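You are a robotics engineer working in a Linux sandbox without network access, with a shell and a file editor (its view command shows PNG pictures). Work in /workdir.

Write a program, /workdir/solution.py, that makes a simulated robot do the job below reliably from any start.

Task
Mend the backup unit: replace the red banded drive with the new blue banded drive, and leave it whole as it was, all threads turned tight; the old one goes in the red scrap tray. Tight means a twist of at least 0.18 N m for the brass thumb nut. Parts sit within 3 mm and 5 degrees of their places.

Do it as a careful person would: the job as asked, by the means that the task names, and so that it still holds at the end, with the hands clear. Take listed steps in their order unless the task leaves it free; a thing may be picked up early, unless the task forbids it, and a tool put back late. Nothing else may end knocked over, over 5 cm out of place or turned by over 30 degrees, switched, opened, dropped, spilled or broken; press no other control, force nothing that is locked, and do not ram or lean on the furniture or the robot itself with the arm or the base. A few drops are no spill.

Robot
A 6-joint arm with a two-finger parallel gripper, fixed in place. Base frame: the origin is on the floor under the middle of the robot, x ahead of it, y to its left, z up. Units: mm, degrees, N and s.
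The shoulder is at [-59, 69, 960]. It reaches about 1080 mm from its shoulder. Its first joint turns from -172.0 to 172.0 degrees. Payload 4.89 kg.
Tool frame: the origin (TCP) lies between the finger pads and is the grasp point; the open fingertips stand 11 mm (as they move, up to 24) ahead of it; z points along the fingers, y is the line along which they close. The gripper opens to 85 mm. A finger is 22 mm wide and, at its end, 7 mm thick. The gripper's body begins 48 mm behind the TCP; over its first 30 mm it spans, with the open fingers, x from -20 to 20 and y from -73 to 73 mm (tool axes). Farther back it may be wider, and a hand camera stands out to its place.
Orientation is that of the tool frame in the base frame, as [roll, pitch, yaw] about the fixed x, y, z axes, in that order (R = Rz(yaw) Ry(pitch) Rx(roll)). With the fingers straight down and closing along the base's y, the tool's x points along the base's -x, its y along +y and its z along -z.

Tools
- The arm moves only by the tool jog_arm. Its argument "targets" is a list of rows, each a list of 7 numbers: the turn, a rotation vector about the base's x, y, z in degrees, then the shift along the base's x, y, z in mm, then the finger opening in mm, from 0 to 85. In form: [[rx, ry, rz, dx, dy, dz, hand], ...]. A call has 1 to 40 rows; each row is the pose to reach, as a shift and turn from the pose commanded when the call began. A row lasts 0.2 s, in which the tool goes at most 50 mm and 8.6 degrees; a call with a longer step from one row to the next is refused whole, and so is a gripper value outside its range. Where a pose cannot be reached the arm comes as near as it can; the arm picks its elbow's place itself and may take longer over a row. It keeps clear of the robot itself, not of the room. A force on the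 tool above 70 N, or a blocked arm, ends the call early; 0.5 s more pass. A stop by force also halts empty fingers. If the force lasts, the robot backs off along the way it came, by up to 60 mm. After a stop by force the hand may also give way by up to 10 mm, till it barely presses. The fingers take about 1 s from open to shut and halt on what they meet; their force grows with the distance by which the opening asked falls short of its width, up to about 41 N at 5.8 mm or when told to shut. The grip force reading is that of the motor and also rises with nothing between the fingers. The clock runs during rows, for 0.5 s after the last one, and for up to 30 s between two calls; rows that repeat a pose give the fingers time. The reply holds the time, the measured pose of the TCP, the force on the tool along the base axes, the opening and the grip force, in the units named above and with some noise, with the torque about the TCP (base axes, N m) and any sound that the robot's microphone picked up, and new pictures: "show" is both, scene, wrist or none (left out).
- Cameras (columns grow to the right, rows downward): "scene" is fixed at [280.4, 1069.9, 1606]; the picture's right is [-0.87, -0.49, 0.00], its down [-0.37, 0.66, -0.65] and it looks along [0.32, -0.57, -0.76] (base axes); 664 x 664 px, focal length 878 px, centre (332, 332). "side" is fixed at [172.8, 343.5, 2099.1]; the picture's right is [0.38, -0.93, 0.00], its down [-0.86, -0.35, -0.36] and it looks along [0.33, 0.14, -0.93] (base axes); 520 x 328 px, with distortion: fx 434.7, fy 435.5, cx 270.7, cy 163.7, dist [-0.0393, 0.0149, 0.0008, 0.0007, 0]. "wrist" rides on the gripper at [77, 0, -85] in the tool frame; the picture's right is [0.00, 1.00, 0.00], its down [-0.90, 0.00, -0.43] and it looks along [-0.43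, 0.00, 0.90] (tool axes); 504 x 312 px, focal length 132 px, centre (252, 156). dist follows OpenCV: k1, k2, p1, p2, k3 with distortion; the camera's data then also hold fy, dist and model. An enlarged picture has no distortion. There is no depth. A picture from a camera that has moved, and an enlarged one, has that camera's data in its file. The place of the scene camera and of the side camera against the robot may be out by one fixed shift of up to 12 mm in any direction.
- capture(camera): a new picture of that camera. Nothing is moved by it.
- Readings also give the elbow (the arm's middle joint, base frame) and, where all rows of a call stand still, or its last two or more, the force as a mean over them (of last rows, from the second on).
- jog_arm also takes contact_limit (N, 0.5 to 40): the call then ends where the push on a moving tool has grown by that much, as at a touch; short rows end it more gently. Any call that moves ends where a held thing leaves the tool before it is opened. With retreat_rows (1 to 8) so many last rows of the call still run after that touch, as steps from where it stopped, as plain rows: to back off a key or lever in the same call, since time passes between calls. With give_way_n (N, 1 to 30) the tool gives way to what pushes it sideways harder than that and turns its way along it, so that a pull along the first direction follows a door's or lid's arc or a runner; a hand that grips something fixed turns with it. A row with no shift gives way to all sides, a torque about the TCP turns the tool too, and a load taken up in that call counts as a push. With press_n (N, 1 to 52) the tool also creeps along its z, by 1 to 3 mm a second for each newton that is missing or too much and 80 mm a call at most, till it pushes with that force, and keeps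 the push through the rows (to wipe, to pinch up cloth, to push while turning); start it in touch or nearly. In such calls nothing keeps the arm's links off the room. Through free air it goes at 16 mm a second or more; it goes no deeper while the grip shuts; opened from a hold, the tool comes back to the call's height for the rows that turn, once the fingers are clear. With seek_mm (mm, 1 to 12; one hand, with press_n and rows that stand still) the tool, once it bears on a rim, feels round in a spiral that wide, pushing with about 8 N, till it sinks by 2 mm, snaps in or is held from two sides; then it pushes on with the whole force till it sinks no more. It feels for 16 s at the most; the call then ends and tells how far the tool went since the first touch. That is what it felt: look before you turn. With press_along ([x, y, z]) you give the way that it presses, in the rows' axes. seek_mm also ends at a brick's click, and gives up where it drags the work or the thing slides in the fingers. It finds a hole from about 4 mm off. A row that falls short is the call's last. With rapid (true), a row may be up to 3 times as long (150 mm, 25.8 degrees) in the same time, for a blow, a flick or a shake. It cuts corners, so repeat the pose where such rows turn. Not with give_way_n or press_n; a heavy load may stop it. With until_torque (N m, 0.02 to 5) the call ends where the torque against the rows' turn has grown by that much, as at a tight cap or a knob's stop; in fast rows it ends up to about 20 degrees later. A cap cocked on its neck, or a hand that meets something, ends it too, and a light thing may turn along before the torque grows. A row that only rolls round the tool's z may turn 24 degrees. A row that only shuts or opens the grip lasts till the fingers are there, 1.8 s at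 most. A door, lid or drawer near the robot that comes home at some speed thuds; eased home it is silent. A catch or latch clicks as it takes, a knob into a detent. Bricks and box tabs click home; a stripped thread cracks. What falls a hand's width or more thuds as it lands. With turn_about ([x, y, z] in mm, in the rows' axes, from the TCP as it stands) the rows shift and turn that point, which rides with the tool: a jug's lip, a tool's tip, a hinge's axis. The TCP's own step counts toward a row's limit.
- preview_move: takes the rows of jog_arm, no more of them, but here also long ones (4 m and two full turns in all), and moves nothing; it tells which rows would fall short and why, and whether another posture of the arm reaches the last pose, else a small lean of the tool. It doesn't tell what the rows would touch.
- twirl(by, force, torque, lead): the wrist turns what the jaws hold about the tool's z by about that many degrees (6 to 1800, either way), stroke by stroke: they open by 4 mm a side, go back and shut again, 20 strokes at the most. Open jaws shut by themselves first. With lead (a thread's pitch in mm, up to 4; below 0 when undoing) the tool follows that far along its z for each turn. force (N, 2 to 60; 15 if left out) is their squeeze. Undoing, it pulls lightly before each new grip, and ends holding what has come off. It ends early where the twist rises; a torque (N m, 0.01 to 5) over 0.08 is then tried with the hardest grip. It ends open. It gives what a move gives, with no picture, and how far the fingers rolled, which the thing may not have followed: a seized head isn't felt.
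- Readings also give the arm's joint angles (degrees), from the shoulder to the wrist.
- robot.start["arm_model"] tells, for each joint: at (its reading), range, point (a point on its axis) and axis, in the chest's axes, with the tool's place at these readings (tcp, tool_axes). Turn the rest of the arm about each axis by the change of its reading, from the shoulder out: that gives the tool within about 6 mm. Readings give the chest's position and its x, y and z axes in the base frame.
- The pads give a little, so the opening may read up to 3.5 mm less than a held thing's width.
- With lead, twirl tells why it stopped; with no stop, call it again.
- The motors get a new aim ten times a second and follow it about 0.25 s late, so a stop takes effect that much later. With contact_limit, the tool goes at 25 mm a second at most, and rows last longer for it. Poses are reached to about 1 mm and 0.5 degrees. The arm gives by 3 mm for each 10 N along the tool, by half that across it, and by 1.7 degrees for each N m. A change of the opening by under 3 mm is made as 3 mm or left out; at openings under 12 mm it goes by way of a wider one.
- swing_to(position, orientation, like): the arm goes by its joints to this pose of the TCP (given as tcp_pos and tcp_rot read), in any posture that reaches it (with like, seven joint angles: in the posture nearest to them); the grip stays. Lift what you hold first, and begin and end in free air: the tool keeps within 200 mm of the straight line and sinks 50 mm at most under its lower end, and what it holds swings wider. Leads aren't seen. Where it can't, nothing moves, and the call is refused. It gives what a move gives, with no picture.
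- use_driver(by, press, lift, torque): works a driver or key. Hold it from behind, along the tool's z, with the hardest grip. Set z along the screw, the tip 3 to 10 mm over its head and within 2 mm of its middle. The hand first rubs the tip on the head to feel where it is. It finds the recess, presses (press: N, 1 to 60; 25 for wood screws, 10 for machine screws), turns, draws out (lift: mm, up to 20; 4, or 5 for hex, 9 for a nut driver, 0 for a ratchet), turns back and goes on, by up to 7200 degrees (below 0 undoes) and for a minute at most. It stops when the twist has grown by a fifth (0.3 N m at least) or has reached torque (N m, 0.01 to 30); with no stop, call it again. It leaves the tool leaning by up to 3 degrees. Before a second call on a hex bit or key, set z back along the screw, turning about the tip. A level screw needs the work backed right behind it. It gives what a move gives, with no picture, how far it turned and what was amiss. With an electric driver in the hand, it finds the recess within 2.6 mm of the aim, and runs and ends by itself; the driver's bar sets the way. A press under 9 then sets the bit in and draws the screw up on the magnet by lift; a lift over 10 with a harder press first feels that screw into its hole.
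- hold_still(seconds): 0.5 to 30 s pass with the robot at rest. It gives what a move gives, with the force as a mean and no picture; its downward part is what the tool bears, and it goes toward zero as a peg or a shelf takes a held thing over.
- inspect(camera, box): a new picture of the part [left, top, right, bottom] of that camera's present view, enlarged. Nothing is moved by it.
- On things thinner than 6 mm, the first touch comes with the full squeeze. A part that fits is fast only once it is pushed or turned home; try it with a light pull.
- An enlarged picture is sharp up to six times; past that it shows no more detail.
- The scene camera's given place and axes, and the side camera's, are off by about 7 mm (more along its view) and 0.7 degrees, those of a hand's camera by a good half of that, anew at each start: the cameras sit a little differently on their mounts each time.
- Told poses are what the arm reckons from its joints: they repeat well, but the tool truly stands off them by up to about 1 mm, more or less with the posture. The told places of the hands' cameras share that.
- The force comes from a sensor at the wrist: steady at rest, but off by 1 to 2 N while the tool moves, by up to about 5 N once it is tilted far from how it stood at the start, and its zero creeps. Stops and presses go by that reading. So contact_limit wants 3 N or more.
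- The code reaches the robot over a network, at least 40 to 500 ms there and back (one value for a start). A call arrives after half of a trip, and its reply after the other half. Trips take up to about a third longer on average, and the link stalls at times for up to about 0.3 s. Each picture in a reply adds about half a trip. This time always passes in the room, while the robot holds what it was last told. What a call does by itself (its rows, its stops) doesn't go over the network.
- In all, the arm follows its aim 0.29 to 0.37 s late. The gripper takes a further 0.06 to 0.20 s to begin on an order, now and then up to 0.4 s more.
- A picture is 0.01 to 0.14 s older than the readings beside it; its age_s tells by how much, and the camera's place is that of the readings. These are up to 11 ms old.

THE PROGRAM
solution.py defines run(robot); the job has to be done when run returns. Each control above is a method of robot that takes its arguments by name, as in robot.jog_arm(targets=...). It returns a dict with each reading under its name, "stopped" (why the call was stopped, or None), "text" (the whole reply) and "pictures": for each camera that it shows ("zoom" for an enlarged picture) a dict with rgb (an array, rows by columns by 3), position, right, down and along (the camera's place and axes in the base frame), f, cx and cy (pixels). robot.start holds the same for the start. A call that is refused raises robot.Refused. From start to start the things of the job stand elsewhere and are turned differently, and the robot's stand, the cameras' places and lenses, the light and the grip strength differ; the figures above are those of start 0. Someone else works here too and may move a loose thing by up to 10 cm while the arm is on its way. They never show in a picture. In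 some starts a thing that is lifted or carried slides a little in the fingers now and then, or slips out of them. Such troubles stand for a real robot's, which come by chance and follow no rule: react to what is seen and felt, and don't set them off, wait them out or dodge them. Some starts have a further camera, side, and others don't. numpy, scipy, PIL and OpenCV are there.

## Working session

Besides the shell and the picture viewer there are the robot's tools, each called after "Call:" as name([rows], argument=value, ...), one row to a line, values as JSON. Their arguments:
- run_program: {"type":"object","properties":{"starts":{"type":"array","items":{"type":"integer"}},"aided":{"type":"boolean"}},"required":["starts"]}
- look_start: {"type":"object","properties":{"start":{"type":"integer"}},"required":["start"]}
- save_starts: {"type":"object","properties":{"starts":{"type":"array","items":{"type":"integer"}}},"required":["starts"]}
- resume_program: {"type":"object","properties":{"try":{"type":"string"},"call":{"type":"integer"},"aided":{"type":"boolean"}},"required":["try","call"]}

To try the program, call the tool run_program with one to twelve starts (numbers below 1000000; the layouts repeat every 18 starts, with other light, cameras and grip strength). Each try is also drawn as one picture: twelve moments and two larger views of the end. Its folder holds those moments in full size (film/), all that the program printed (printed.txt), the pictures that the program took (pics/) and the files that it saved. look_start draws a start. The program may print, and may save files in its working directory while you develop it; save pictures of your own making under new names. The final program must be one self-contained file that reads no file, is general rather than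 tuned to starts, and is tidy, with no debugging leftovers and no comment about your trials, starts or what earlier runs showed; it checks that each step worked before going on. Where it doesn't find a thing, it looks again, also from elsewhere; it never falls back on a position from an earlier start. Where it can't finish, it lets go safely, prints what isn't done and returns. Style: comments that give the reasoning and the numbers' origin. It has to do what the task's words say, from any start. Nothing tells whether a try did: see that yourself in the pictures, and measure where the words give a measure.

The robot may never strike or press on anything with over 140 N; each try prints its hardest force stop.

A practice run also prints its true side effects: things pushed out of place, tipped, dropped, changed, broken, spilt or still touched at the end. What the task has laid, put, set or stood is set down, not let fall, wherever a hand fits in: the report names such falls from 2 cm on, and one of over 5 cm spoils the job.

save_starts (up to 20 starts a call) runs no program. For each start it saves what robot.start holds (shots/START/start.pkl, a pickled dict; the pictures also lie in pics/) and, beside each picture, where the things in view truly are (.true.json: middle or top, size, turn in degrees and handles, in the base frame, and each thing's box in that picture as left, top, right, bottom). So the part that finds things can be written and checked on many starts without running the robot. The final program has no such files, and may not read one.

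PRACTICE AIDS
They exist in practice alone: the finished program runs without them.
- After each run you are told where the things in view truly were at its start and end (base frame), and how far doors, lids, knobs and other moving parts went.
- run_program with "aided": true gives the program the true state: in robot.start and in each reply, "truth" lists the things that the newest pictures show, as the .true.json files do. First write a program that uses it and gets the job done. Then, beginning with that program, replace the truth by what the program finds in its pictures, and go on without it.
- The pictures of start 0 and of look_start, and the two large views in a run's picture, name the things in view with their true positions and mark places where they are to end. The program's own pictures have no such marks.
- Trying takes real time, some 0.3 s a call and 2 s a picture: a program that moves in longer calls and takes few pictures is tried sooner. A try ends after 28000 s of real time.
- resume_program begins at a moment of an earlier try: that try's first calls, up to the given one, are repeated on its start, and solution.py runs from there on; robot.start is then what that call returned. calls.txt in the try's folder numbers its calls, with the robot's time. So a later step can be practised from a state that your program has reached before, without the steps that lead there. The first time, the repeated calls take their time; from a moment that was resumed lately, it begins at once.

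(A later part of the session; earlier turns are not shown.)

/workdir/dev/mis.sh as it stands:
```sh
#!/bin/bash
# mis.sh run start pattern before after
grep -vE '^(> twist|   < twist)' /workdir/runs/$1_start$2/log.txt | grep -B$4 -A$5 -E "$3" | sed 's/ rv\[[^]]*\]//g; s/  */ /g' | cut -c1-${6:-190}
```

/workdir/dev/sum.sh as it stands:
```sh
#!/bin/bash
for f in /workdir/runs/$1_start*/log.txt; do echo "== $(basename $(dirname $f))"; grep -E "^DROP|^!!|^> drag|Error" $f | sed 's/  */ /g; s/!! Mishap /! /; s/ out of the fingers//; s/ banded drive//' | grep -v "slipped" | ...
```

Call:
run_program(starts=[2,9,18,19,21,22,23,24,29,30,33,34], aided=true)

```text
start 2: the program ran to its end; ended at 1177 s after 598 calls; force stops 0; side effects: none; picture: runs/020_start2/film.png
truly, at the start (base frame, mm): silver unit lid middle [515.0, 654.0, 859.0], turned -90.0 degrees; blue banded drive middle [515.0, 824.0, 800.0], turned -90.0 degrees; brass thumb nut middle [515.0, 716.0, 883.0], turned -90.0 degrees; brass thumb nut middle [515.0, 592.0, 883.0], turned -90.0 degrees; red scrap tray top [515.0, 449.0, 754.0], turned 90.0 degrees; red scrap tray middle [515.0, 449.0, 763.0], turned -90.0 degrees; teal staff t-shirt middle [711.0, 217.0, 796.0], its own corners (two of the hem, then the upper outer ends) [[622.0, 243.0, 746.0], [670.0, 224.0, 745.0], [614.0, 157.0, 759.0], [643.0, 167.0, 745.0]], the middle of its top edge [749.0, 220.0, 840.0], 10% lying open; white washing tub middle [712.0, 217.0, 780.0], turned -90.0 degrees
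truly, at the end (base frame, mm): silver unit lid middle [515.0, 654.0, 858.0], turned -90.0 degrees; blue banded drive middle [515.0, 654.0, 810.0], turned -90.0 degrees; brass thumb nut middle [515.0, 716.0, 883.0], turned 15.0 degrees; brass thumb nut middle [514.0, 592.0, 883.0], turned 3.0 degrees; red banded drive middle [515.0, 449.0, 759.0], turned -68.0 degrees; red scrap tray top [515.0, 449.0, 754.0], turned 90.0 degrees; backup unit middle [515.0, 654.0, 817.0], turned -90.0 degrees; repair parts board middle [570.0, 654.0, 760.0], turned -90.0 degrees; red scrap tray middle [515.0, 449.0, 763.0], turned -90.0 degrees; backup unit leaflet middle [846.0, 779.0, 873.0], turned -91.0 degrees
Trying again: the lid slipped out of the fingers.
Trying again: the clamp bar slipped out of the fingers.
Trying again: the red banded drive slipped out of the fingers.
Trying again: the open hand could not get at the red banded drive.
Trying again: the open hand could not get at the red banded drive.
Trying again: the clamp bar slipped out of the fingers.
Trying again: the thumb nut slipped out of the fingers.
The drive is replaced, the unit is closed and both nuts are tight.

start 9: the program ran to its end; ended at 199 s after 97 calls; force stops 0; side effects: backup nut1 is still touched; picture: runs/020_start9/film.png
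truly, at the start (base frame, mm): silver unit lid middle [565.0, 654.0, 859.0], turned -90.0 degrees; blue banded drive middle [565.0, 824.0, 800.0], turned -90.0 degrees; brass thumb nut middle [565.0, 716.0, 883.0], turned -90.0 degrees; brass thumb nut middle [565.0, 592.0, 883.0], turned -90.0 degrees; red scrap tray top [565.0, 449.0, 754.0], turned 90.0 degrees
truly, at the end (base frame, mm): silver unit lid middle [565.0, 654.0, 859.0], turned -90.0 degrees; blue banded drive middle [565.0, 824.0, 800.0], turned -90.0 degrees; brass thumb nut middle [463.0, 781.0, 766.0], turned -87.0 degrees; brass thumb nut middle [565.0, 592.0, 883.0], turned -90.0 degrees; red scrap tray top [565.0, 449.0, 754.0], turned 90.0 degrees; backup unit middle [565.0, 654.0, 817.0], turned -90.0 degrees; repair parts board middle [620.0, 654.0, 760.0], turned -90.0 degrees; yellow cloth middle [597.0, 1099.0, 758.0], its own corners [[510.0, 1155.0, 743.0], [546.0, 1090.0, 740.0], [642.0, 1003.0, 741.0], [601.0, 1150.0, 741.0]], 22% lying open; red scrap tray middle [565.0, 449.0, 763.0], turned -90.0 degrees
Trying again: the thumb nut slipped out of the fingers.
Trying again: the thumb nut cannot be brought to its place as it is held.
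Trying again: the thumb nut cannot be brought to its place as it is held.
Trying again: the thumb nut cannot be brought to its place as it is held.
Trying again: the thumb nut cannot be brought to its place as it is held.
Trying again: the thumb nut cannot be brought to its place as it is held.
Trying again: the thumb nut cannot be brought to its place as it is held.
Trying again: the thumb nut cannot be brought to its place as it is held.
Trying again: the thumb nut cannot be brought to its place as it is held.
Trying again: the thumb nut cannot be brought to its place as it is held.
Stopped: the thumb nut cannot be brought to its place as it is held. Not done: take off the first nut; take off the second nut; take off the lid; take off the clamp bar; find the old drive; lay the old drive in the tray; put in the new drive; put back the clamp bar; put back the lid; put back the first nut; put back the second nut; tighten the second nut; tighten the first nut.
Trying again: the thumb nut cannot be brought to its place as it is held.
Trying again: the thumb nut cannot be brought to its place as it is held.
Trying again: the thumb nut cannot be brought to its place as it is held.
Trying again: the thumb nut cannot be brought to its place as it is held.
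Trying again: the thumb nut cannot be brought to its place as it is held.
Trying again: the thumb nut cannot be brought to its place as it is held.
Trying again: the thumb nut cannot be brought to its place as it is held.
Trying again: the thumb nut cannot be brought to its place as it is held.
Trying again: the thumb nut cannot be brought to its place as it is held.
Trying again: the thumb nut cannot be brought to its place as it is held.
The hand is not clear: the thumb nut cannot be brought to its place as it is held.

start 18: the program ran to its end; ended at 1226 s after 673 calls; force stops 0; side effects: none; picture: runs/020_start18/film.png
truly, at the start (base frame, mm): silver unit lid middle [615.0, 604.0, 859.0], turned -90.0 degrees; blue banded drive middle [615.0, 774.0, 800.0], turned -90.0 degrees; brass thumb nut middle [615.0, 666.0, 883.0], turned -90.0 degrees; brass thumb nut middle [615.0, 542.0, 883.0], turned -90.0 degrees; red scrap tray top [615.0, 399.0, 754.0], turned 90.0 degrees; red scrap tray middle [615.0, 399.0, 763.0], turned -90.0 degrees
truly, at the end (base frame, mm): silver unit lid middle [615.0, 604.0, 858.0], turned -90.0 degrees; blue banded drive middle [615.0, 604.0, 810.0], turned -90.0 degrees; brass thumb nut middle [615.0, 666.0, 883.0], turned -34.0 degrees; brass thumb nut middle [614.0, 542.0, 883.0], turned 15.0 degrees; red banded drive middle [615.0, 399.0, 759.0], turned -68.0 degrees; red scrap tray top [615.0, 399.0, 754.0], turned 90.0 degrees; backup unit middle [615.0, 604.0, 817.0], turned -90.0 degrees; repair parts board middle [670.0, 604.0, 760.0], turned -90.0 degrees; red scrap tray middle [615.0, 399.0, 763.0], turned -90.0 degrees; backup unit leaflet middle [943.0, 535.0, 873.0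], turned -81.0 degrees
Trying again: the clamp bar slipped out of the fingers.
Trying again: the open hand could not get at the clamp bar.
Trying again: the open hand could not get at the clamp bar.
Trying again: the open hand could not get at the clamp bar.
Trying again: the open hand could not get at the clamp bar.
Trying again: the open hand could not get at the clamp bar.
Trying again: the open hand could not get at the clamp bar.
Trying again: the red banded drive slipped out of the fingers.
Trying again: the clamp bar slipped out of the fingers.
Trying again: the thumb nut slipped out of the fingers.
The drive is replaced, the unit is closed and both nuts are tight.

start 19: the program ran to its end; ended at 12403 s after 4840 calls; force stops 5, the hardest at 87 N; side effects: backup lid on the floor; picture: runs/020_start19/film.png
truly, at the start (base frame, mm): silver unit lid middle [515.0, 654.0, 859.0], turned -90.0 degrees; blue banded drive middle [515.0, 824.0, 800.0], turned -90.0 degrees; brass thumb nut middle [515.0, 716.0, 883.0], turned -90.0 degrees; brass thumb nut middle [515.0, 592.0, 883.0], turned -90.0 degrees; red scrap tray top [515.0, 449.0, 754.0], turned 90.0 degrees; mini computer middle [545.0, 11.0, 770.0], turned -90.0 degrees; teal staff t-shirt middle [711.0, 217.0, 796.0], its own corners (two of the hem, then the upper outer ends) [[622.0, 243.0, 746.0], [670.0, 224.0, 745.0], [614.0, 157.0, 759.0], [643.0, 167.0, 745.0]], the middle of its top edge [749.0, 220.0, 840.0], 10% lying open; white washing tub middle [712.0, 217.0, 780.0], turned -90.0 degrees; white plug middle [402.0, 96.0, 744.0], turned 0.0 degrees; black plug middle [350.0, 96.0, 745.0], turned 0.0 degrees; blue plug middle [298.0, 98.0, 746.0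], turned 0.0 degrees; red scrap tray middle [515.0, 449.0, 763.0], turned -90.0 degrees; red plug middle [246.0, 96.0, 745.0], turned 0.0 degrees; test console middle [545.0, -201.0, 796.0], turned -90.0 degrees
truly, at the end (base frame, mm): yellow clamp bar middle [515.0, 654.0, 865.0], turned -90.0 degrees; silver unit lid middle [36.0, 332.0, 48.0], turned 68.0 degrees; blue banded drive middle [515.0, 686.0, 810.0], turned -90.0 degrees; blue banded drive middle [515.0, 824.0, 800.0], turned -90.0 degrees; blue banded drive middle [515.0, 622.0, 810.0], turned -90.0 degrees; brass thumb nut middle [335.0, 787.0, 750.0], turned 54.0 degrees; brass thumb nut middle [335.0, 523.0, 750.0], turned 47.0 degrees; red banded drive middle [515.0, 654.0, 810.0], turned -90.0 degrees; red scrap tray top [515.0, 449.0, 754.0], turned 90.0 degrees; teal staff t-shirt middle [711.0, 217.0, 796.0], its own corners (two of the hem, then the upper outer ends) [[622.0, 243.0, 746.0], [670.0, 224.0, 745.0], [614.0, 157.0, 759.0], [643.0, 167.0, 745.0]], the middle of its top edge [749.0, 220.0, 840.0], 10% lying open; white washing tub middle [712.0, 217.0, 780.0], turned -90.0 degrees; mini computer middle [545.0, 11.0, 770.0], turned -90.0 degrees; red scrap tray middle [515.0, 449.0, 763.0], turned -90.0 degrees; white plug middle [402.0, 96.0, 744.0], turned 0.0 degrees
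Trying again: the thumb nut slipped out of the fingers.
Trying again: the lid slipped out of the fingers.
Trying again: the arm did not get where it was sent.
Trying again: the arm did not get where it was sent.
Trying again: the arm did not get where it was sent.
Trying again: the arm did not get where it was sent.
Trying again: the arm did not get where it was sent.
Trying again: the arm did not get where it was sent.
Trying again: the arm did not get where it was sent.
Stopped: the lid is not to be found. Not done: take off the lid; take off the clamp bar; find the old drive; lay the old drive in the tray; put in the new drive; put back the clamp bar; put back the lid; put back the first nut; put back the second nut; tighten the second nut; tighten the first nut.

start 21: the program ran to its end; ended at 1003 s after 514 calls; force stops 0; side effects: none; picture: runs/020_start21/film.png
truly, at the start (base frame, mm): silver unit lid middle [515.0, 604.0, 859.0], turned -90.0 degrees; blue banded drive middle [515.0, 774.0, 800.0], turned -90.0 degrees; brass thumb nut middle [515.0, 666.0, 883.0], turned -90.0 degrees; brass thumb nut middle [515.0, 542.0, 883.0], turned -90.0 degrees; red scrap tray top [515.0, 399.0, 754.0], turned 90.0 degrees; backup unit middle [515.0, 604.0, 817.0], turned -90.0 degrees; red scrap tray middle [515.0, 399.0, 763.0], turned -90.0 degrees; repair parts board middle [570.0, 604.0, 760.0], turned -90.0 degrees
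truly, at the end (base frame, mm): silver unit lid middle [515.0, 604.0, 858.0], turned -90.0 degrees; blue banded drive middle [515.0, 604.0, 810.0], turned -90.0 degrees; brass thumb nut middle [515.0, 666.0, 883.0], turned 28.0 degrees; brass thumb nut middle [515.0, 542.0, 883.0], turned 16.0 degrees; red banded drive middle [516.0, 401.0, 759.0], turned -68.0 degrees; red scrap tray top [515.0, 399.0, 754.0], turned 90.0 degrees; backup unit middle [515.0, 604.0, 817.0], turned -90.0 degrees; repair parts board middle [570.0, 604.0, 760.0], turned -90.0 degrees; red scrap tray middle [515.0, 399.0, 763.0], turned -90.0 degrees; backup unit leaflet middle [846.0, 512.0, 873.0], turned -92.0 degrees
Trying again: the thumb nut slipped out of the fingers.
Trying again: the red banded drive slipped out of the fingers.
Trying again: the open hand could not get at the red banded drive.
Trying again: the lid slipped out of the fingers.
The drive is replaced, the unit is closed and both nuts are tight.

start 22: the program ran to its end; ended at 1133 s after 598 calls; force stops 0; side effects: backup nut2 is still touched; picture: runs/020_start22/film.png
truly, at the start (base frame, mm): silver unit lid middle [565.0, 704.0, 859.0], turned -90.0 degrees; blue banded drive middle [565.0, 874.0, 800.0], turned -90.0 degrees; brass thumb nut middle [565.0, 766.0, 883.0], turned -90.0 degrees; brass thumb nut middle [565.0, 642.0, 883.0], turned -90.0 degrees; red scrap tray top [565.0, 499.0, 754.0], turned 90.0 degrees; black plug middle [400.0, 146.0, 745.0], turned 0.0 degrees; white plug middle [452.0, 146.0, 744.0], turned 0.0 degrees; blue plug middle [348.0, 148.0, 746.0], turned 0.0 degrees; red plug middle [296.0, 146.0, 745.0], turned 0.0 degrees; mini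 computer middle [595.0, 61.0, 770.0], turned -90.0 degrees
truly, at the end (base frame, mm): silver unit lid middle [565.0, 704.0, 859.0], turned -90.0 degrees; blue banded drive middle [565.0, 704.0, 810.0], turned -90.0 degrees; brass thumb nut middle [565.0, 766.0, 883.0], turned -12.0 degrees; brass thumb nut middle [418.0, 642.0, 766.0], turned 134.0 degrees; red banded drive middle [565.0, 498.0, 759.0], turned -67.0 degrees; red scrap tray top [565.0, 499.0, 754.0], turned 90.0 degrees; backup unit middle [565.0, 704.0, 817.0], turned -90.0 degrees; red scrap tray middle [565.0, 499.0, 763.0], turned -90.0 degrees; repair parts board middle [620.0, 704.0, 760.0], turned -90.0 degrees
Trying again: the lid slipped out of the fingers.
Trying again: the lid is not where it was.
Trying again: the clamp bar slipped out of the fingers.
Trying again: the open hand could not get at the clamp bar.
Trying again: the open hand could not get at the clamp bar.
Trying again: the thumb nut slipped out of the fingers.
Trying again: the thumb nut slipped out of the fingers.
Trying again: the thumb nut cannot be brought to its place as it is held.
Trying again: the thumb nut cannot be brought to its place as it is held.
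Trying again: the thumb nut cannot be brought to its place as it is held.
Trying again: the thumb nut cannot be brought to its place as it is held.
Trying again: the thumb nut cannot be brought to its place as it is held.
Trying again: the thumb nut cannot be brought to its place as it is held.
Trying again: the thumb nut cannot be brought to its place as it is held.
Trying again: the thumb nut cannot be brought to its place as it is held.
Trying again: the thumb nut cannot be brought to its place as it is held.
Stopped: the thumb nut cannot be brought to its place as it is held. Not done: put back the second nut; tighten the second nut; tighten the first nut.
Trying again: the thumb nut cannot be brought to its place as it is held.
Trying again: the thumb nut cannot be brought to its place as it is held.
Trying again: the thumb nut cannot be brought to its place as it is held.
Trying again: the thumb nut cannot be brought to its place as it is held.
Trying again: the thumb nut cannot be brought to its place as it is held.
Trying again: the thumb nut cannot be brought to its place as it is held.
Trying again: the thumb nut cannot be brought to its place as it is held.
Trying again: the thumb nut cannot be brought to its place as it is held.
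Trying again: the thumb nut cannot be brought to its place as it is held.
Trying again: the thumb nut cannot be brought to its place as it is held.
The hand is not clear: the thumb nut cannot be brought to its place as it is held.

start 23: the program ran to its end; ended at 270 s after 127 calls; force stops 0; side effects: backup lid is still touched; picture: runs/020_start23/film.png
truly, at the start (base frame, mm): silver unit lid middle [515.0, 654.0, 859.0], turned -90.0 degrees; blue banded drive middle [515.0, 824.0, 800.0], turned -90.0 degrees; brass thumb nut middle [515.0, 716.0, 883.0], turned -90.0 degrees; brass thumb nut middle [515.0, 592.0, 883.0], turned -90.0 degrees; red scrap tray top [515.0, 449.0, 754.0], turned 90.0 degrees
truly, at the end (base frame, mm): yellow clamp bar middle [515.0, 654.0, 865.0], turned -90.0 degrees; silver unit lid middle [302.0, 389.0, 774.0], turned -90.0 degrees; blue banded drive middle [515.0, 686.0, 810.0], turned -90.0 degrees; blue banded drive middle [515.0, 824.0, 800.0], turned -90.0 degrees; blue banded drive middle [515.0, 622.0, 810.0], turned -90.0 degrees; brass thumb nut middle [335.0, 786.0, 750.0], turned 47.0 degrees; brass thumb nut middle [334.0, 523.0, 750.0], turned 47.0 degrees; red banded drive middle [515.0, 654.0, 810.0], turned -90.0 degrees; red scrap tray top [515.0, 449.0, 754.0], turned 90.0 degrees; red scrap tray middle [515.0, 449.0, 763.0], turned -90.0 degrees; blue plug middle [298.0, 98.0, 746.0], turned 0.0 degrees; black plug middle [350.0, 96.0, 745.0], turned 0.0 degrees; red plug middle [246.0, 96.0, 745.0], turned 0.0 degrees; white plug middle [402.0, 96.0, 744.0], turned 0.0 degrees; backup unit middle [515.0, 654.0, 817.0], turned -90.0 degrees; repair parts board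 middle [570.0, 654.0, 760.0], turned -90.0 degrees
Trying again: the arm did not get where it was sent.
Trying again: something is in the way of the lid.
Trying again: the lid cannot be brought to its place as it is held.
Trying again: the lid cannot be brought to its place as it is held.
Trying again: the lid cannot be brought to its place as it is held.
Trying again: the lid cannot be brought to its place as it is held.
Trying again: the lid cannot be brought to its place as it is held.
Trying again: the lid cannot be brought to its place as it is held.
Trying again: the lid cannot be brought to its place as it is held.
Trying again: the lid cannot be brought to its place as it is held.
Stopped: the lid cannot be brought to its place as it is held. Not done: take off the lid; take off the clamp bar; find the old drive; lay the old drive in the tray; put in the new drive; put back the clamp bar; put back the lid; put back the first nut; put back the second nut; tighten the second nut; tighten the first nut.
Trying again: the lid cannot be brought to its place as it is held.
Trying again: the lid cannot be brought to its place as it is held.
Trying again: the lid cannot be brought to its place as it is held.
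Trying again: the lid cannot be brought to its place as it is held.
Trying again: the lid cannot be brought to its place as it is held.
Trying again: the lid cannot be brought to its place as it is held.
Trying again: the lid cannot be brought to its place as it is held.
Trying again: the lid cannot be brought to its place as it is held.
Trying again: the lid cannot be brought to its place as it is held.
Trying again: the lid cannot be brought to its place as it is held.
The hand is not clear: the lid cannot be brought to its place as it is held.

start 24: the program ran to its end; ended at 1234 s after 576 calls; force stops 0; side effects: none; picture: runs/020_start24/film.png
truly, at the start (base frame, mm): silver unit lid middle [515.0, 654.0, 859.0], turned -90.0 degrees; blue banded drive middle [515.0, 824.0, 800.0], turned -90.0 degrees; brass thumb nut middle [515.0, 716.0, 883.0], turned -90.0 degrees; brass thumb nut middle [515.0, 592.0, 883.0], turned -90.0 degrees; red scrap tray top [515.0, 449.0, 754.0], turned 90.0 degrees; red scrap tray middle [515.0, 449.0, 763.0], turned -90.0 degrees; white plug middle [402.0, 96.0, 744.0], turned 0.0 degrees; black plug middle [350.0, 96.0, 745.0], turned 0.0 degrees; blue plug middle [298.0, 98.0, 746.0], turned 0.0 degrees; red plug middle [246.0, 96.0, 745.0], turned 0.0 degrees
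truly, at the end (base frame, mm): silver unit lid middle [515.0, 653.0, 858.0], turned -90.0 degrees; blue banded drive middle [515.0, 654.0, 810.0], turned -90.0 degrees; brass thumb nut middle [515.0, 716.0, 883.0], turned 14.0 degrees; brass thumb nut middle [515.0, 592.0, 883.0], turned 0.0 degrees; red banded drive middle [514.0, 448.0, 759.0], turned -66.0 degrees; red scrap tray top [515.0, 449.0, 754.0], turned 90.0 degrees; backup unit middle [515.0, 654.0, 817.0], turned -90.0 degrees; repair parts board middle [570.0, 654.0, 760.0], turned -90.0 degrees; backup unit leaflet middle [824.0, 721.0, 873.0], turned -90.0 degrees; red scrap tray middle [515.0, 449.0, 763.0], turned -90.0 degrees
Trying again: the thumb nut slipped out of the fingers.
Trying again: the clamp bar slipped out of the fingers.
Trying again: the open hand could not get at the clamp bar.
Trying again: the red banded drive slipped out of the fingers.
Trying again: the open hand could not get at the red banded drive.
Trying again: the clamp bar slipped out of the fingers.
Trying again: the lid slipped out of the fingers.
The drive is replaced, the unit is closed and both nuts are tight.

start 29: the program ran to its end; ended at 666 s after 415 calls; force stops 0; side effects: none; picture: runs/020_start29/film.png
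truly, at the start (base frame, mm): silver unit lid middle [565.0, 554.0, 859.0], turned -90.0 degrees; blue banded drive middle [565.0, 724.0, 800.0], turned -90.0 degrees; brass thumb nut middle [565.0, 616.0, 883.0], turned -90.0 degrees; brass thumb nut middle [565.0, 492.0, 883.0], turned -90.0 degrees; red scrap tray top [565.0, 349.0, 754.0], turned 90.0 degrees; teal staff t-shirt middle [761.0, 117.0, 796.0], its own corners (two of the hem, then the upper outer ends) [[672.0, 143.0, 746.0], [720.0, 124.0, 745.0], [664.0, 57.0, 759.0], [693.0, 67.0, 745.0]], the middle of its top edge [799.0, 120.0, 840.0], 10% lying open; white plug middle [452.0, -4.0, 744.0], turned 0.0 degrees; mini computer middle [595.0, -89.0, 770.0], turned -90.0 degrees; white washing tub middle [762.0, 117.0, 780.0], turned -90.0 degrees; black plug middle [400.0, -4.0, 745.0], turned 0.0 degrees; red scrap tray middle [565.0, 349.0, 763.0], turned -90.0 degrees; blue plug middle [348.0, -2.0, 746.0], turned 0.0 degrees
truly, at the end (base frame, mm): yellow clamp bar middle [374.0, 690.0, 771.0], turned -79.0 degrees; silver unit lid middle [348.0, 555.0, 774.0], turned -90.0 degrees; blue banded drive middle [565.0, 586.0, 810.0], turned -90.0 degrees; blue banded drive middle [565.0, 724.0, 800.0], turned -90.0 degrees; blue banded drive middle [565.0, 522.0, 810.0], turned -90.0 degrees; brass thumb nut middle [385.0, 687.0, 750.0], turned 46.0 degrees; brass thumb nut middle [383.0, 422.0, 750.0], turned 44.0 degrees; red banded drive middle [565.0, 554.0, 810.0], turned -90.0 degrees; red scrap tray top [565.0, 349.0, 754.0], turned 90.0 degrees; teal staff t-shirt middle [761.0, 117.0, 796.0], its own corners (two of the hem, then the upper outer ends) [[672.0, 143.0, 746.0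], [720.0, 124.0, 745.0], [664.0, 57.0, 759.0], [693.0, 67.0, 745.0]], the middle of its top edge [799.0, 120.0, 840.0], 10% lying open; white washing tub middle [762.0, 117.0, 780.0], turned -90.0 degrees; red scrap tray middle [565.0, 349.0, 763.0], turned -90.0 degrees; backup unit middle [565.0, 554.0, 817.0], turned -90.0 degrees; backup unit leaflet middle [890.0, 587.0, 873.0], turned -85.0 degrees; repair parts board middle [620.0, 554.0, 760.0], turned -90.0 degrees
Trying again: the thumb nut slipped out of the fingers.
Trying again: the lid slipped out of the fingers.
Trying again: the clamp bar slipped out of the fingers.
Stopped: the clamp bar is not to be found. Not done: take off the clamp bar; find the old drive; lay the old drive in the tray; put in the new drive; put back the clamp bar; put back the lid; put back the first nut; put back the second nut; tighten the second nut; tighten the first nut.

start 30: the program ran to its end; ended at 1141 s after 574 calls; force stops 0; side effects: none; picture: runs/020_start30/film.png
truly, at the start (base frame, mm): silver unit lid middle [515.0, 704.0, 859.0], turned -90.0 degrees; blue banded drive middle [515.0, 874.0, 800.0], turned -90.0 degrees; brass thumb nut middle [515.0, 766.0, 883.0], turned -90.0 degrees; brass thumb nut middle [515.0, 642.0, 883.0], turned -90.0 degrees; red scrap tray top [515.0, 499.0, 754.0], turned 90.0 degrees
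truly, at the end (base frame, mm): silver unit lid middle [477.0, 712.0, 863.0], turned -94.0 degrees; blue banded drive middle [515.0, 736.0, 810.0], turned -90.0 degrees; blue banded drive middle [515.0, 704.0, 810.0], turned -90.0 degrees; blue banded drive middle [515.0, 672.0, 810.0], turned -90.0 degrees; brass thumb nut middle [335.0, 571.0, 750.0], turned 130.0 degrees; brass thumb nut middle [335.0, 504.0, 750.0], turned 34.0 degrees; red banded drive middle [515.0, 501.0, 759.0], turned -67.0 degrees; red scrap tray top [515.0, 499.0, 754.0], turned 90.0 degrees; backup unit middle [515.0, 704.0, 817.0], turned -90.0 degrees; repair parts board middle [570.0, 704.0, 760.0], turned -90.0 degrees; red scrap tray middle [515.0, 499.0, 763.0], turned -90.0 degrees; backup unit leaflet middle [835.0, 827.0, 873.0], turned -88.0 degrees
Trying again: the thumb nut slipped out of the fingers.
Trying again: the red banded drive slipped out of the fingers.
Trying again: the open hand could not get at the red banded drive.
Trying again: the open hand could not get at the red banded drive.
Trying again: the lid slipped out of the fingers.
Trying again: the fingers met something beside the lid.
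Trying again: the fingers met something beside the lid.
Trying again: the fingers met something beside the lid.
Trying again: the fingers met something beside the lid.
Trying again: the fingers met something beside the lid.
Trying again: the fingers met something beside the lid.
Trying again: the fingers met something beside the lid.
Trying again: the fingers met something beside the lid.
Trying again: the fingers met something beside the lid.
Stopped: the fingers met something beside the lid. Not done: put back the lid; put back the first nut; put back the second nut; tighten the second nut; tighten the first nut.

start 33: the program ran to its end; ended at 405 s after 165 calls; force stops 0; side effects: backup nut2 is still touched; picture: runs/020_start33/film.png
truly, at the start (base frame, mm): silver unit lid middle [615.0, 654.0, 859.0], turned -90.0 degrees; blue banded drive middle [615.0, 824.0, 800.0], turned -90.0 degrees; brass thumb nut middle [615.0, 716.0, 883.0], turned -90.0 degrees; brass thumb nut middle [615.0, 592.0, 883.0], turned -90.0 degrees; red scrap tray top [615.0, 449.0, 754.0], turned 90.0 degrees; red scrap tray middle [615.0, 449.0, 763.0], turned -90.0 degrees; white plug middle [502.0, 96.0, 744.0], turned 0.0 degrees; black plug middle [450.0, 96.0, 745.0], turned 0.0 degrees
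truly, at the end (base frame, mm): silver unit lid middle [615.0, 654.0, 859.0], turned -90.0 degrees; blue banded drive middle [615.0, 824.0, 800.0], turned -90.0 degrees; brass thumb nut middle [380.0, 787.0, 750.0], turned 179.0 degrees; brass thumb nut middle [459.0, 590.0, 766.0], turned 151.0 degrees; red scrap tray top [615.0, 449.0, 754.0], turned 90.0 degrees; backup unit middle [615.0, 654.0, 817.0], turned -90.0 degrees; red scrap tray middle [615.0, 449.0, 763.0], turned -90.0 degrees; repair parts board middle [670.0, 654.0, 760.0], turned -90.0 degrees
Trying again: the thumb nut slipped out of the fingers.
Trying again: the open hand could not get at the thumb nut.
Trying again: the thumb nut cannot be brought to its place as it is held.
Trying again: the thumb nut cannot be brought to its place as it is held.
Trying again: the thumb nut cannot be brought to its place as it is held.
Trying again: the thumb nut cannot be brought to its place as it is held.
Trying again: the thumb nut cannot be brought to its place as it is held.
Trying again: the thumb nut cannot be brought to its place as it is held.
Trying again: the thumb nut cannot be brought to its place as it is held.
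Trying again: the thumb nut cannot be brought to its place as it is held.
Stopped: the thumb nut cannot be brought to its place as it is held. Not done: take off the second nut; take off the lid; take off the clamp bar; find the old drive; lay the old drive in the tray; put in the new drive; put back the clamp bar; put back the lid; put back the first nut; put back the second nut; tighten the second nut; tighten the first nut.
Trying again: the thumb nut cannot be brought to its place as it is held.
Trying again: the thumb nut cannot be brought to its place as it is held.
Trying again: the thumb nut cannot be brought to its place as it is held.
Trying again: the thumb nut cannot be brought to its place as it is held.
Trying again: the thumb nut cannot be brought to its place as it is held.
Trying again: the thumb nut cannot be brought to its place as it is held.
Trying again: the thumb nut cannot be brought to its place as it is held.
Trying again: the thumb nut cannot be brought to its place as it is held.
Trying again: the thumb nut cannot be brought to its place as it is held.
Trying again: the thumb nut cannot be brought to its place as it is held.
The hand is not clear: the thumb nut cannot be brought to its place as it is held.

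start 34: the program ran to its end; ended at 1190 s after 548 calls; force stops 0; side effects: none; picture: runs/020_start34/film.png
truly, at the start (base frame, mm): silver unit lid middle [615.0, 654.0, 859.0], turned -90.0 degrees; blue banded drive middle [615.0, 824.0, 800.0], turned -90.0 degrees; brass thumb nut middle [615.0, 716.0, 883.0], turned -90.0 degrees; brass thumb nut middle [615.0, 592.0, 883.0], turned -90.0 degrees; red scrap tray top [615.0, 449.0, 754.0], turned 90.0 degrees
truly, at the end (base frame, mm): yellow clamp bar middle [370.0, 467.0, 745.0], turned -90.0 degrees; silver unit lid middle [386.0, 655.0, 774.0], turned -87.0 degrees; blue banded drive middle [615.0, 686.0, 810.0], turned -90.0 degrees; blue banded drive middle [490.0, 713.0, 745.0], turned -10.0 degrees; blue banded drive middle [615.0, 622.0, 810.0], turned -90.0 degrees; brass thumb nut middle [378.0, 788.0, 750.0], turned 144.0 degrees; brass thumb nut middle [432.0, 523.0, 753.0], turned 90.0 degrees; red banded drive middle [615.0, 444.0, 759.0], turned -68.0 degrees; red scrap tray top [615.0, 449.0, 754.0], turned 90.0 degrees; backup unit middle [615.0, 654.0, 817.0], turned -90.0 degrees; repair parts board middle [670.0, 654.0, 760.0], turned -90.0 degrees; red scrap tray middle [615.0, 449.0, 763.0], turned -90.0 degrees
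Trying again: the thumb nut does not come free.
Trying again: the thumb nut slipped out of the fingers.
Trying again: the thumb nut slipped out of the fingers.
Trying again: the clamp bar slipped out of the fingers.
Trying again: the open hand could not get at the clamp bar.
Trying again: the open hand could not get at the clamp bar.
Trying again: the blue banded drive slipped out of the fingers.
Trying again: the open hand could not get at the blue banded drive.
Trying again: the open hand could not get at the blue banded drive.
Trying again: the open hand could not get at the blue banded drive.
Trying again: the open hand could not get at the blue banded drive.
Trying again: the open hand could not get at the blue banded drive.
Trying again: the open hand could not get at the blue banded drive.
Trying again: the open hand could not get at the blue banded drive.
Trying again: the open hand could not get at the blue banded drive.
Trying again: the open hand could not get at the blue banded drive.
Stopped: the open hand could not get at the blue banded drive. Not done: put in the new drive; put back the clamp bar; put back the lid; put back the first nut; put back the second nut; tighten the second nut; tighten the first nut.
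```

```bash
cd /workdir; dev/sum.sh 020
```

```text
== 020_start18
DROP clamp bar at [-129.2 195.6 -80. ] low -90;> drag clamp bar [];! the open hand could not get at the clamp bar;> drag clamp bar [];! the open hand could not get at the clamp bar;> drag clamp bar [];! the open hand could not get at the clamp bar;> drag clamp bar [];! the open hand could not get at the clamp bar;> drag clamp bar [];! the open hand could not get at the clamp bar;> drag clamp bar [];! the open hand could not get at the clamp bar;DROP red at [-205.6 115. -37.1] low -115;DROP clamp bar at [-0.2 -0.1 4.6] low -6;DROP thumb nut at [62. 83.8 15. ] low -5;

== 020_start19
DROP thumb nut at [62.3 42. 26.9] low 7;DROP lid at [ 0.5 96.2 30.2] low -18;7 ! the arm did not get where it was sent;!! Unfinished the lid is not to be found;

== 020_start2
DROP lid at [-0. 14.4 55.3] low 7;DROP clamp bar at [-188. 244. -128.] low -138;DROP red at [-80.5 115. -29.7] low -127;> drag red [];! the open hand could not get at the red;> drag red [];! the open hand could not get at the red;DROP clamp bar at [-181.7 238.5 -103.9] low -115;DROP thumb nut at [62.3 -0.3 12.1] low -8;DROP MISSED;DROP thumb nut at [-62. 0. 27.] low 7;

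== 020_start21
DROP thumb nut at [62.6 13.8 27.2] low 7;DROP red at [-222.1 100.7 -27.8] low -102;> drag red [];! the open hand could not get at the red;DROP lid at [ 0. 96. 30.] low -18;

== 020_start22
DROP lid at [ -0. 142.8 -79.9] low -128;! the lid is not where it was;DROP red at [ -0.6 -0.3 -20.2] low -120;DROP MISSED;DROP clamp bar at [-0. 74.2 -9. ] low -19;> drag clamp bar [];! the open hand could not get at the clamp bar;> drag clamp bar [];! the open hand could not get at the clamp bar;DROP thumb nut at [-62. 41.9 24.6] low 5;19 ! the thumb nut cannot be brought to its place as it is held;

== 020_start23
DROP lid at [ -0. 198.1 -89.9] low -138;DROP MISSED;! the arm did not get where it was sent;! something is in the way of the lid;18 ! the lid cannot be brought to its place as it is held;

== 020_start24
DROP thumb nut at [-81.8 121.5 -75.9] low -96;DROP clamp bar at [-105.6 176.4 -79.9] low -90;> drag clamp bar [];! the open hand could not get at the clamp bar;DROP red at [-222.4 72.2 -27.8] low -102;> drag red [];! the open hand could not get at the red;DROP clamp bar at [-181.1 238.8 -103.9] low -115;DROP lid at [ 0.5 216.6 -67.4] low -116;

== 020_start29
DROP thumb nut at [-72. 109.8 -69.2] low -89;DROP lid at [ 0. 112.2 -4.8] low -53;DROP clamp bar at [141. 205.3 -80.1] low -90;!! Unfinished the clamp bar is not to be found;

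== 020_start30
DROP thumb nut at [-62.2 70. 15. ] low -5;DROP red at [-124.1 115.1 -30.7] low -127;> drag red [];! the open hand could not get at the red;> drag red [];! the open hand could not get at the red;DROP lid at [ 0. -0. 55.] low 7;9 ! the fingers met something beside the lid;

== 020_start33
DROP thumb nut at [-61.9 83.9 14.9] low -5;> drag thumb nut [];! the open hand could not get at the thumb nut;18 ! the thumb nut cannot be brought to its place as it is held;

== 020_start34
! the thumb nut does not come free;DROP thumb nut at [ 68.6 109.5 -52.1] low -72;DROP thumb nut at [-91.7 133.2 -86.4] low -107;DROP clamp bar at [ 0.4 74.3 -10.3] low -20;> drag clamp bar [];! the open hand could not get at the clamp bar;> drag clamp bar [];! the open hand could not get at the clamp bar;DROP blue at [-0. 57.5 47. ] low -53;> drag blue [];! the open hand could not get at the blue;> drag blue [];! the open hand could not get at the blue;> drag blue [];! the open hand could not get at the blue;> drag blue [];! the open hand could not get at the blue;> drag blue [];! the open hand could not get at the blue;> drag blue [];! the open hand could not get at the blue;> drag blue [];! the open hand could not get at the blue;> drag blue [];! the open hand could not get at the blue;> drag blue [];! the open hand could not get at the blue;

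== 020_start9
DROP thumb nut at [ 86.7 127.4 -98.1] low -118;19 ! the thumb nut cannot be brought to its place as it is held;
```

```bash
cd /workdir && dev/mis.sh 020 19 "did not get where" 3 0 170 | head -50; grep -c "> examine" runs/020_start19/log.txt; grep -c "> examine" runs/020_start29/log.txt
```

```text
> examine lid []
 #809 t1966.8 [686.9 122.9 933.4] [-179.3, 0.1, -179.7] F [-1.9 6.5 -1. ] Mz 0.19 w 0.0 
 #812 t1970.0 [688.3 122.5 933.4] [-178.4, 0.3, 179.5] F [-6.4 3.1 2.1] Mz -0.10 w 0.0 stopped in row 3: the force on the tool 
!! Mishap the arm did not get where it was sent
--
 < examine None TRUE [36.0, 332.0, 48.0] y68.0 t90
> examine lid []
 #1537 t3794.7 [698.4 121.2 959.1] [-178.8, 0.0, -178.1] F [-0.6 7.3 0.6] Mz -0.02 w 0.0 stopped in row 9: the force on the tool 
!! Mishap the arm did not get where it was sent
--
 < examine None TRUE [36.0, 332.0, 48.0] y68.0 t90
> examine lid []
 #2309 t5660.9 [674.8 112.4 935.4] [177.4, 0.4, -178.3] F [-2.7 7.3 -0.6] Mz 0.00 w 2.5 stopped in row 14: the force on the tool 
!! Mishap the arm did not get where it was sent
--
> examine lid []
 #2884 t7167.2 [703.5 157.6 934.1] [-178.7, 1.4, 178.3] F [-20.2 18.6 3.1] Mz -0.78 w 0.0 
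 #2887 t7170.2 [704.7 155.2 933.7] [-176.9, 2.9, 177.9] F [-8. 5.6 1.7] Mz -0.25 w 0.0 stopped in row 3: the force on the tool 
!! Mishap the arm did not get where it was sent
--
 #3477 t8754.9 [ 549.2 293.7 1003. ] [-180.0, 0.0, 179.5] F [-2.4 2. -1.2] Mz -0.02 w 0.0 
> examine lid []
 #3480 t8759.4 [706.1 155.8 936.6] [-177.7, 3.0, 177.7] F [-40.1 31.4 8.4] Mz -1.55 w 0.0 
!! Mishap the arm did not get where it was sent
--
> take lid []
> search lid []
 #3481 t8763.2 [ 434.9 565.2 1000.1] [177.5, -2.7, -177.8] F [-2.5 1.2 -1.3] Mz -0.03 w 0.0 
!! Mishap the arm did not get where it was sent
--
 < examine None TRUE [36.0, 332.0, 48.0] y68.0 t90
> examine lid []
 #4115 t10492.7 [688. 121.3 935. ] [-178.8, 0.7, -177.7] F [-4.6 7.5 -0.7] Mz 0.02 w 0.0 stopped in row 14: the force on the tool 
!! Mishap the arm did not get where it was sent
672
20
```

```bash
cd /workdir && for s in 9 22 33; do echo == $s; dev/mis.sh 020 $s "cannot be brought" 16 0 210 | head -17 | grep -vE "^ #"; done; echo == 34;  dev/mis.sh 020 34 "does not come free" 22 0 150
```

```text
== 9
 fit17 share 0.82 moved [ 3. -0. -1.4] -> [465.6 781. 737.8] yaw 121.3 tilt 179.2 (0.1s)
 < confirm [465.6 781. 737.8] yaw 121.3 tilt 179.2 TRUE [463.0, 781.0, 750.0] y-87.0 t180 | [565.0, 592.0, 883.0] y-90.0 t0
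 fit18 share 0.91 moved [0.8 0.4 0.9] -> [466.4 781.4 738.7] yaw 121.3 tilt 179.2 (0.1s)
 < confirm [466.4 781.4 738.7] yaw 121.3 tilt 179.2 TRUE [463.0, 781.0, 750.0] y-87.0 t180 | [565.0, 592.0, 883.0] y-90.0 t0
> lift thumb nut []
 fit19 share 0.63 moved [-2.1 0. 0.4] -> [ -2.2 0. -15.6] yaw 120.0 tilt 179.9 (0.2s)
 < in_hand held [12.6 0. 25.1] at [464.3 780.6 755.3] yaw 121.2 tilt 179.7 TRUE [463.0, 781.0, 766.0] y-87.0 t180 | [565.0, 592.0, 883.0] y-90.0 t0
> park thumb nut []
> bring thumb nut [0.0]
 < choose None
!! Mishap the thumb nut cannot be brought to its place as it is held
== 22
 fit73 share 0.85 moved [ 2.9 1.4 -1.6] -> [421.3 644.3 737.7] yaw -94.9 tilt 180.0 (0.1s)
 < confirm [421.3 644.3 737.7] yaw -94.9 tilt 180.0 TRUE [565.0, 766.0, 883.0] y-12.0 t0 | [418.0, 642.0, 750.0] y134.0 t180
 fit74 share 0.89 moved [-0.1 -0.3 1.8] -> [421.3 643.9 739.5] yaw -96.9 tilt 180.0 (0.1s)
 < confirm [421.3 643.9 739.5] yaw -96.9 tilt 180.0 TRUE [565.0, 766.0, 883.0] y-12.0 t0 | [418.0, 642.0, 750.0] y134.0 t180
> lift thumb nut []
 fit75 share 0.66 moved [-1.5 -0.1 0.8] -> [ -1. -0.1 -15.9] yaw -120.0 tilt 179.3 (0.3s)
 < in_hand held [11.9 -0.1 26.2] at [419.7 643.2 756. ] yaw -97.1 tilt 179.3 TRUE [565.0, 766.0, 883.0] y-12.0 t0 | [418.0, 642.0, 766.0] y134.0 t180
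> park thumb nut []
> bring thumb nut [0.0]
 < choose None
!! Mishap the thumb nut cannot be brought to its place as it is held
== 33
 fit20 share 0.81 moved [ 2.8 0.3 -2.7] -> [461.2 590.5 737.8] yaw 34.4 tilt 179.4 (0.1s)
 < confirm [461.2 590.5 737.8] yaw 34.4 tilt 179.4 TRUE [380.0, 787.0, 750.0] y179.0 t0 | [459.0, 590.0, 750.0] y151.0 t180
 fit21 share 0.87 moved [0.4 0. 0.9] -> [461.7 590.5 738.8] yaw 32.3 tilt 179.4 (0.2s)
 < confirm [461.7 590.5 738.8] yaw 32.3 tilt 179.4 TRUE [380.0, 787.0, 750.0] y179.0 t0 | [459.0, 590.0, 750.0] y151.0 t180
> lift thumb nut []
 fit22 share 0.58 moved [-1.6 0.1 0.9] -> [ -2. 0.2 -15.8] yaw 30.0 tilt 179.3 (0.3s)
 < in_hand held [12.6 0.2 25.4] at [460.3 590.4 755.3] yaw 32.3 tilt 179.3 TRUE [380.0, 787.0, 750.0] y179.0 t0 | [459.0, 590.0, 766.0] y151.0 t180
> park thumb nut []
> bring thumb nut [0.0]
 < choose None
!! Mishap the thumb nut cannot be brought to its place as it is held
== 34
 #64 t166.3 [617.5 712.5 906.8] [-179.9, 20.4, -49.6] F [-0.4 3.9 1.6] Mz 0.02 w 25.2 
 #65 t172.3 [609.5 718.8 905.9] [179.9, 20.2, 154.1] F [-0.1 -0.8 0.4] Mz 0.03 w 38.4 
 #66 t177.7 [617.4 712.6 907.1] [-179.9, 20.3, -49.6] F [-0.2 2.9 -0.1] Mz 0.04 w 25.5 
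 #67 t183.1 [609.7 718.5 906.1] [179.9, 20.2, 154.1] F [-0.2 -0.5 0.5] Mz 0.04 w 38.4 
 #68 t188.7 [617.3 712.6 907.2] [-180.0, 20.3, -49.5] F [-0.7 3.3 -0.6] Mz 0.00 w 25.8 
 #69 t194.0 [609. 718.1 906.6] [179.9, 20.2, 154.1] F [-0.5 -0.6 -0.2] Mz 0.03 w 37.7 
 #70 t199.6 [617.4 712.7 907.9] [-180.0, 20.3, -49.6] F [0.6 2.4 2.4] Mz 0.03 w 25.8 
 #71 t201.0 [617.4 712.7 907.9] [-180.0, 20.4, -49.7] F [-0.6 2.1 -3.4] Mz 0.10 w 25.8 
 #72 t202.4 [617.4 712.7 907.9] [-180.0, 20.4, -49.7] F [-0.9 2.4 1.4] Mz 0.10 w 25.8 
 #73 t207.5 [609.6 718.7 907.2] [179.9, 19.9, 154.1] F [-0.4 -0.6 0.3] Mz 0.03 w 37.7 
 #74 t213.1 [617.4 712.4 908.1] [-179.9, 20.3, -49.8] F [-0.3 3. 1.5] Mz 0.02 w 25.5 
 #75 t218.5 [609.8 718.8 907.4] [-179.9, 20.3, 154.4] F [-0.6 -0.9 -0.3] Mz 0.04 w 38.4 
 #76 t224.0 [617.7 712.3 908.5] [-179.7, 20.5, -49.5] F [-1.2 2. 2. ] Mz 0.05 w 25.2 
 #77 t225.4 [617.5 712.2 910.2] [-179.8, 20.3, -49.6] F [ 0.2 0.4 -1. ] Mz 0.05 w 25.2 
 #78 t228.6 [611.5 712.3 910.4] [-179.9, 20.1, -127.8] F [-0.9 1. -1.3] Mz 0.05 w 25.2 
> lift thumb nut []
 #79 t230.1 [611.6 712.4 910.4] [-179.9, 19.9, -127.7] F [ 0. 0. -4.] Mz 0.02 w 25.2 stopped in row 3: the force on the tool 
 #80 t231.6 [611.9 712.5 910.4] [-179.9, 19.9, -127.7] F [ 0.6 -0.3 -4.1] Mz 0.02 w 25.2 stopped in row 3: the force on the tool 
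 #81 t232.8 [611.9 712.4 910.4] [-179.9, 20.0, -127.7] F [ 3.1 2.6 -1.8] Mz 0.04 w 25.2 
> release thumb nut []
 #82 t234.2 [610.7 711.7 910.8] [-179.8, 20.5, -127.7] F [ 1.4 0.7 -0.9] Mz 0.01 w 34.3 
 #83 t235.5 [610.9 711.8 951.3] [-179.8, 20.5, -127.7] F [ 0.5 0.6 -0.6] Mz 0.00 w 34.3 
!! Mishap the thumb nut does not come free
```

```bash
cd /workdir && echo == 30; dev/mis.sh 020 30 "fingers met something beside the lid" 16 0 200 | head -17; echo == 34;  dev/mis.sh 020 34 "> drag blue" 2 6 170 | head -30; echo == 18; dev/mis.sh 020 18 "> drag clamp" 3 5 170 | grep -E "examine \[|stopped|!!" 
```

```text
== 30
 #377 t788.2 [ 529.9 624.5 1002.6] [179.8, -0.1, -179.6] F [-0.3 0. -0.1] Mz 0.02 w 0.0 
 #380 t792.3 [ 506.2 743.3 1002.8] [179.9, 0.0, 179.9] F [-0.2 -0.1 0.3] Mz 0.00 w 0.0 
> examine lid []
 #383 t796.3 [482.9 734. 943.5] [179.9, 0.0, 179.9] F [-0.3 0.4 0.6] Mz 0.00 w 0.0 
 #386 t799.7 [574. 700. 943.] [-179.7, -0.3, -179.6] F [ 0. -0.1 0. ] Mz -0.01 w 0.0 
 ident56 share 0.84 moved [ 4.3 -2.8 0.5] -> [468.1 713.5 873.8] yaw -93.6 tilt 37.1 (10.0s)
 < examine [468.1 713.5 873.8] yaw -93.6 tilt 37.1 TRUE [477.0, 712.0, 863.0] y-94.0 t37
 < choose w14 goal [514.6 704.5 872.6] yaw 90.1 tilt 0.0 tool -1@-90
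 #389 t814.9 [452.9 715.5 944.1] [-143.5, -3.8, -92.5] F [ 0.6 -2.2 0.9] Mz 0.19 w 32.0 
 fit57 share 0.79 moved [-0.1 0.1 0.2] -> [468. 713.6 874. ] yaw 86.6 tilt 36.1 (0.2s)
 < confirm [468. 713.6 874. ] yaw 86.6 tilt 36.1 TRUE [477.0, 712.0, 863.0] y-94.0 t37
 #392 t818.1 [454.3 716. 928.8] [-144.1, -3.9, -92.6] F [-0.1 -2.3 1.6] Mz 0.20 w 32.0 
 fit58 share 0.84 moved [ 0.1 -0. -0. ] -> [468.2 713.6 873.9] yaw 86.5 tilt 36.3 (0.2s)
 < confirm [468.2 713.6 873.9] yaw 86.5 tilt 36.3 TRUE [477.0, 712.0, 863.0] y-94.0 t37
 #395 t821.1 [452.8 716.2 925.7] [-144.1, -3.9, -92.6] F [ 0.2 -1.9 1.3] Mz 0.17 w 32.0 
 #396 t822.9 [452.8 716. 915.8] [-144.0, -4.6, -92.6] F [-1.5 -2.5 3.5] Mz 0.17 w 32.0 stopped in row 5: the force on the tool 
!! Mishap the fingers met something beside the lid
== 34
 < choose None
 < choose None
> drag blue banded drive []
 #401 t889.6 [488.8 712.9 931.8] [180.0, -0.2, -149.8] F [ 1.1 -0.4 0.2] Mz 0.02 w 0.0 
 #402 t891.6 [489.1 712.9 794.8] [180.0, -0.2, -149.9] F [ 1.2 -0.8 1.2] Mz 0.03 w 0.0 
 #403 t894.8 [488.9 712.8 772.2] [-179.7, 0.1, -149.9] F [ 1. -0.6 1.1] Mz 0.04 w 0.0 stopped in row 12: the force on the tool 
 #404 t897.2 [512.8 713.3 772.2] [-179.8, -0.1, -149.9] F [-3.8 -1.4 6.6] Mz 0.02 w 0.0 
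 #405 t898.5 [513.9 713.5 795.4] [-179.7, 0.2, -149.9] F [ 0.7 -0.8 0.2] Mz 0.02 w 0.0 
!! Mishap the open hand could not get at the blue banded drive
--
 < choose None
 < choose None
> drag blue banded drive []
!! Mishap the open hand could not get at the blue banded drive
> clear_hand []
 #419 t926.1 [529.3 677.3 937.6] [-180.0, 0.0, 179.6] F [ 0.7 -0.1 0.2] Mz 0.02 w 0.0 
> fit_new_drive []
> take blue banded drive []
> search blue banded drive []
--
 < choose None
 < choose None
> drag blue banded drive []
 #435 t956.8 [489.3 713.4 931.5] [179.9, 0.4, -149.8] F [ 1.5 -0.5 0.5] Mz 0.01 w 0.0 
 #436 t958.8 [489.5 713.8 794. ] [-179.9, -0.1, -149.9] F [ 1.3 -0.9 0.3] Mz 0.03 w 0.0 
 #437 t962.0 [489.2 713.6 772.4] [-179.9, -0.1, -150.4] F [ 1.1 -0.8 1.4] Mz 0.03 w 0.0 stopped in row 12: the force on the tool 
 #438 t964.4 [513.6 713.3 772.3] [-180.0, -0.2, -150.4] F [-2.6 -0.9 5.4] Mz 0.02 w 0.0 
 #439 t965.7 [514.6 713.3 795.3] [-179.9, -0.1, -150.4] F [ 1.1 -0.5 0.8] Mz 0.00 w 0.0 
!! Mishap the open hand could not get at the blue banded drive
--
== 18
 < examine [448.1 463.3 773.9] yaw -85.5 tilt 21.1 TRUE [448.0, 465.0, 770.0] y-85.0 t21
 #162 t314.2 [448.1 473.3 803.9] [179.8, 0.0, -179.8] F [ 0. -0.1 1.2] Mz -0.01 w 0.0 stopped in row 9: the force on the tool 
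 < examine [448.2 463.4 773.8] yaw -85.4 tilt 20.8 TRUE [448.0, 465.0, 770.0] y-85.0 t21
 #180 t344.6 [447.3 472.9 803.9] [-179.9, -0.1, 179.8] F [0. 0.1 0.7] Mz -0.01 w 0.0 stopped in row 10: the force on the tool 
 < examine [449.1 463.5 774. ] yaw 95.3 tilt 21.2 TRUE [449.0, 465.0, 770.0] y-84.0 t21
 #198 t375.2 [448.2 473. 803.7] [-180.0, -0.1, -179.7] F [ 0.1 -0.8 0.8] Mz -0.01 w 0.0 stopped in row 10: the force on the tool 
 < examine [450.4 457.7 773. ] yaw 95.8 tilt 19.9 TRUE [450.0, 459.0, 769.0] y-84.0 t20
 #216 t407.3 [450. 467.7 802.4] [-179.9, -0.2, -179.8] F [-0.5 -0.1 0.8] Mz -0.01 w 0.0 stopped in row 10: the force on the tool 
 < examine [451.9 456.7 771.1] yaw 95.9 tilt 18.7 TRUE [452.0, 457.0, 768.0] y-84.0 t19
 #234 t438.4 [451.6 466.6 801.1] [-179.9, 0.3, -180.0] F [-0.3 -0.5 0.2] Mz -0.01 w 0.0 stopped in row 10: the force on the tool 
 < examine [455.2 455.9 770.6] yaw 97.6 tilt 18.5 TRUE [455.0, 457.0, 768.0] y-82.0 t19
!! Mishap the open hand could not get at the clamp bar
```

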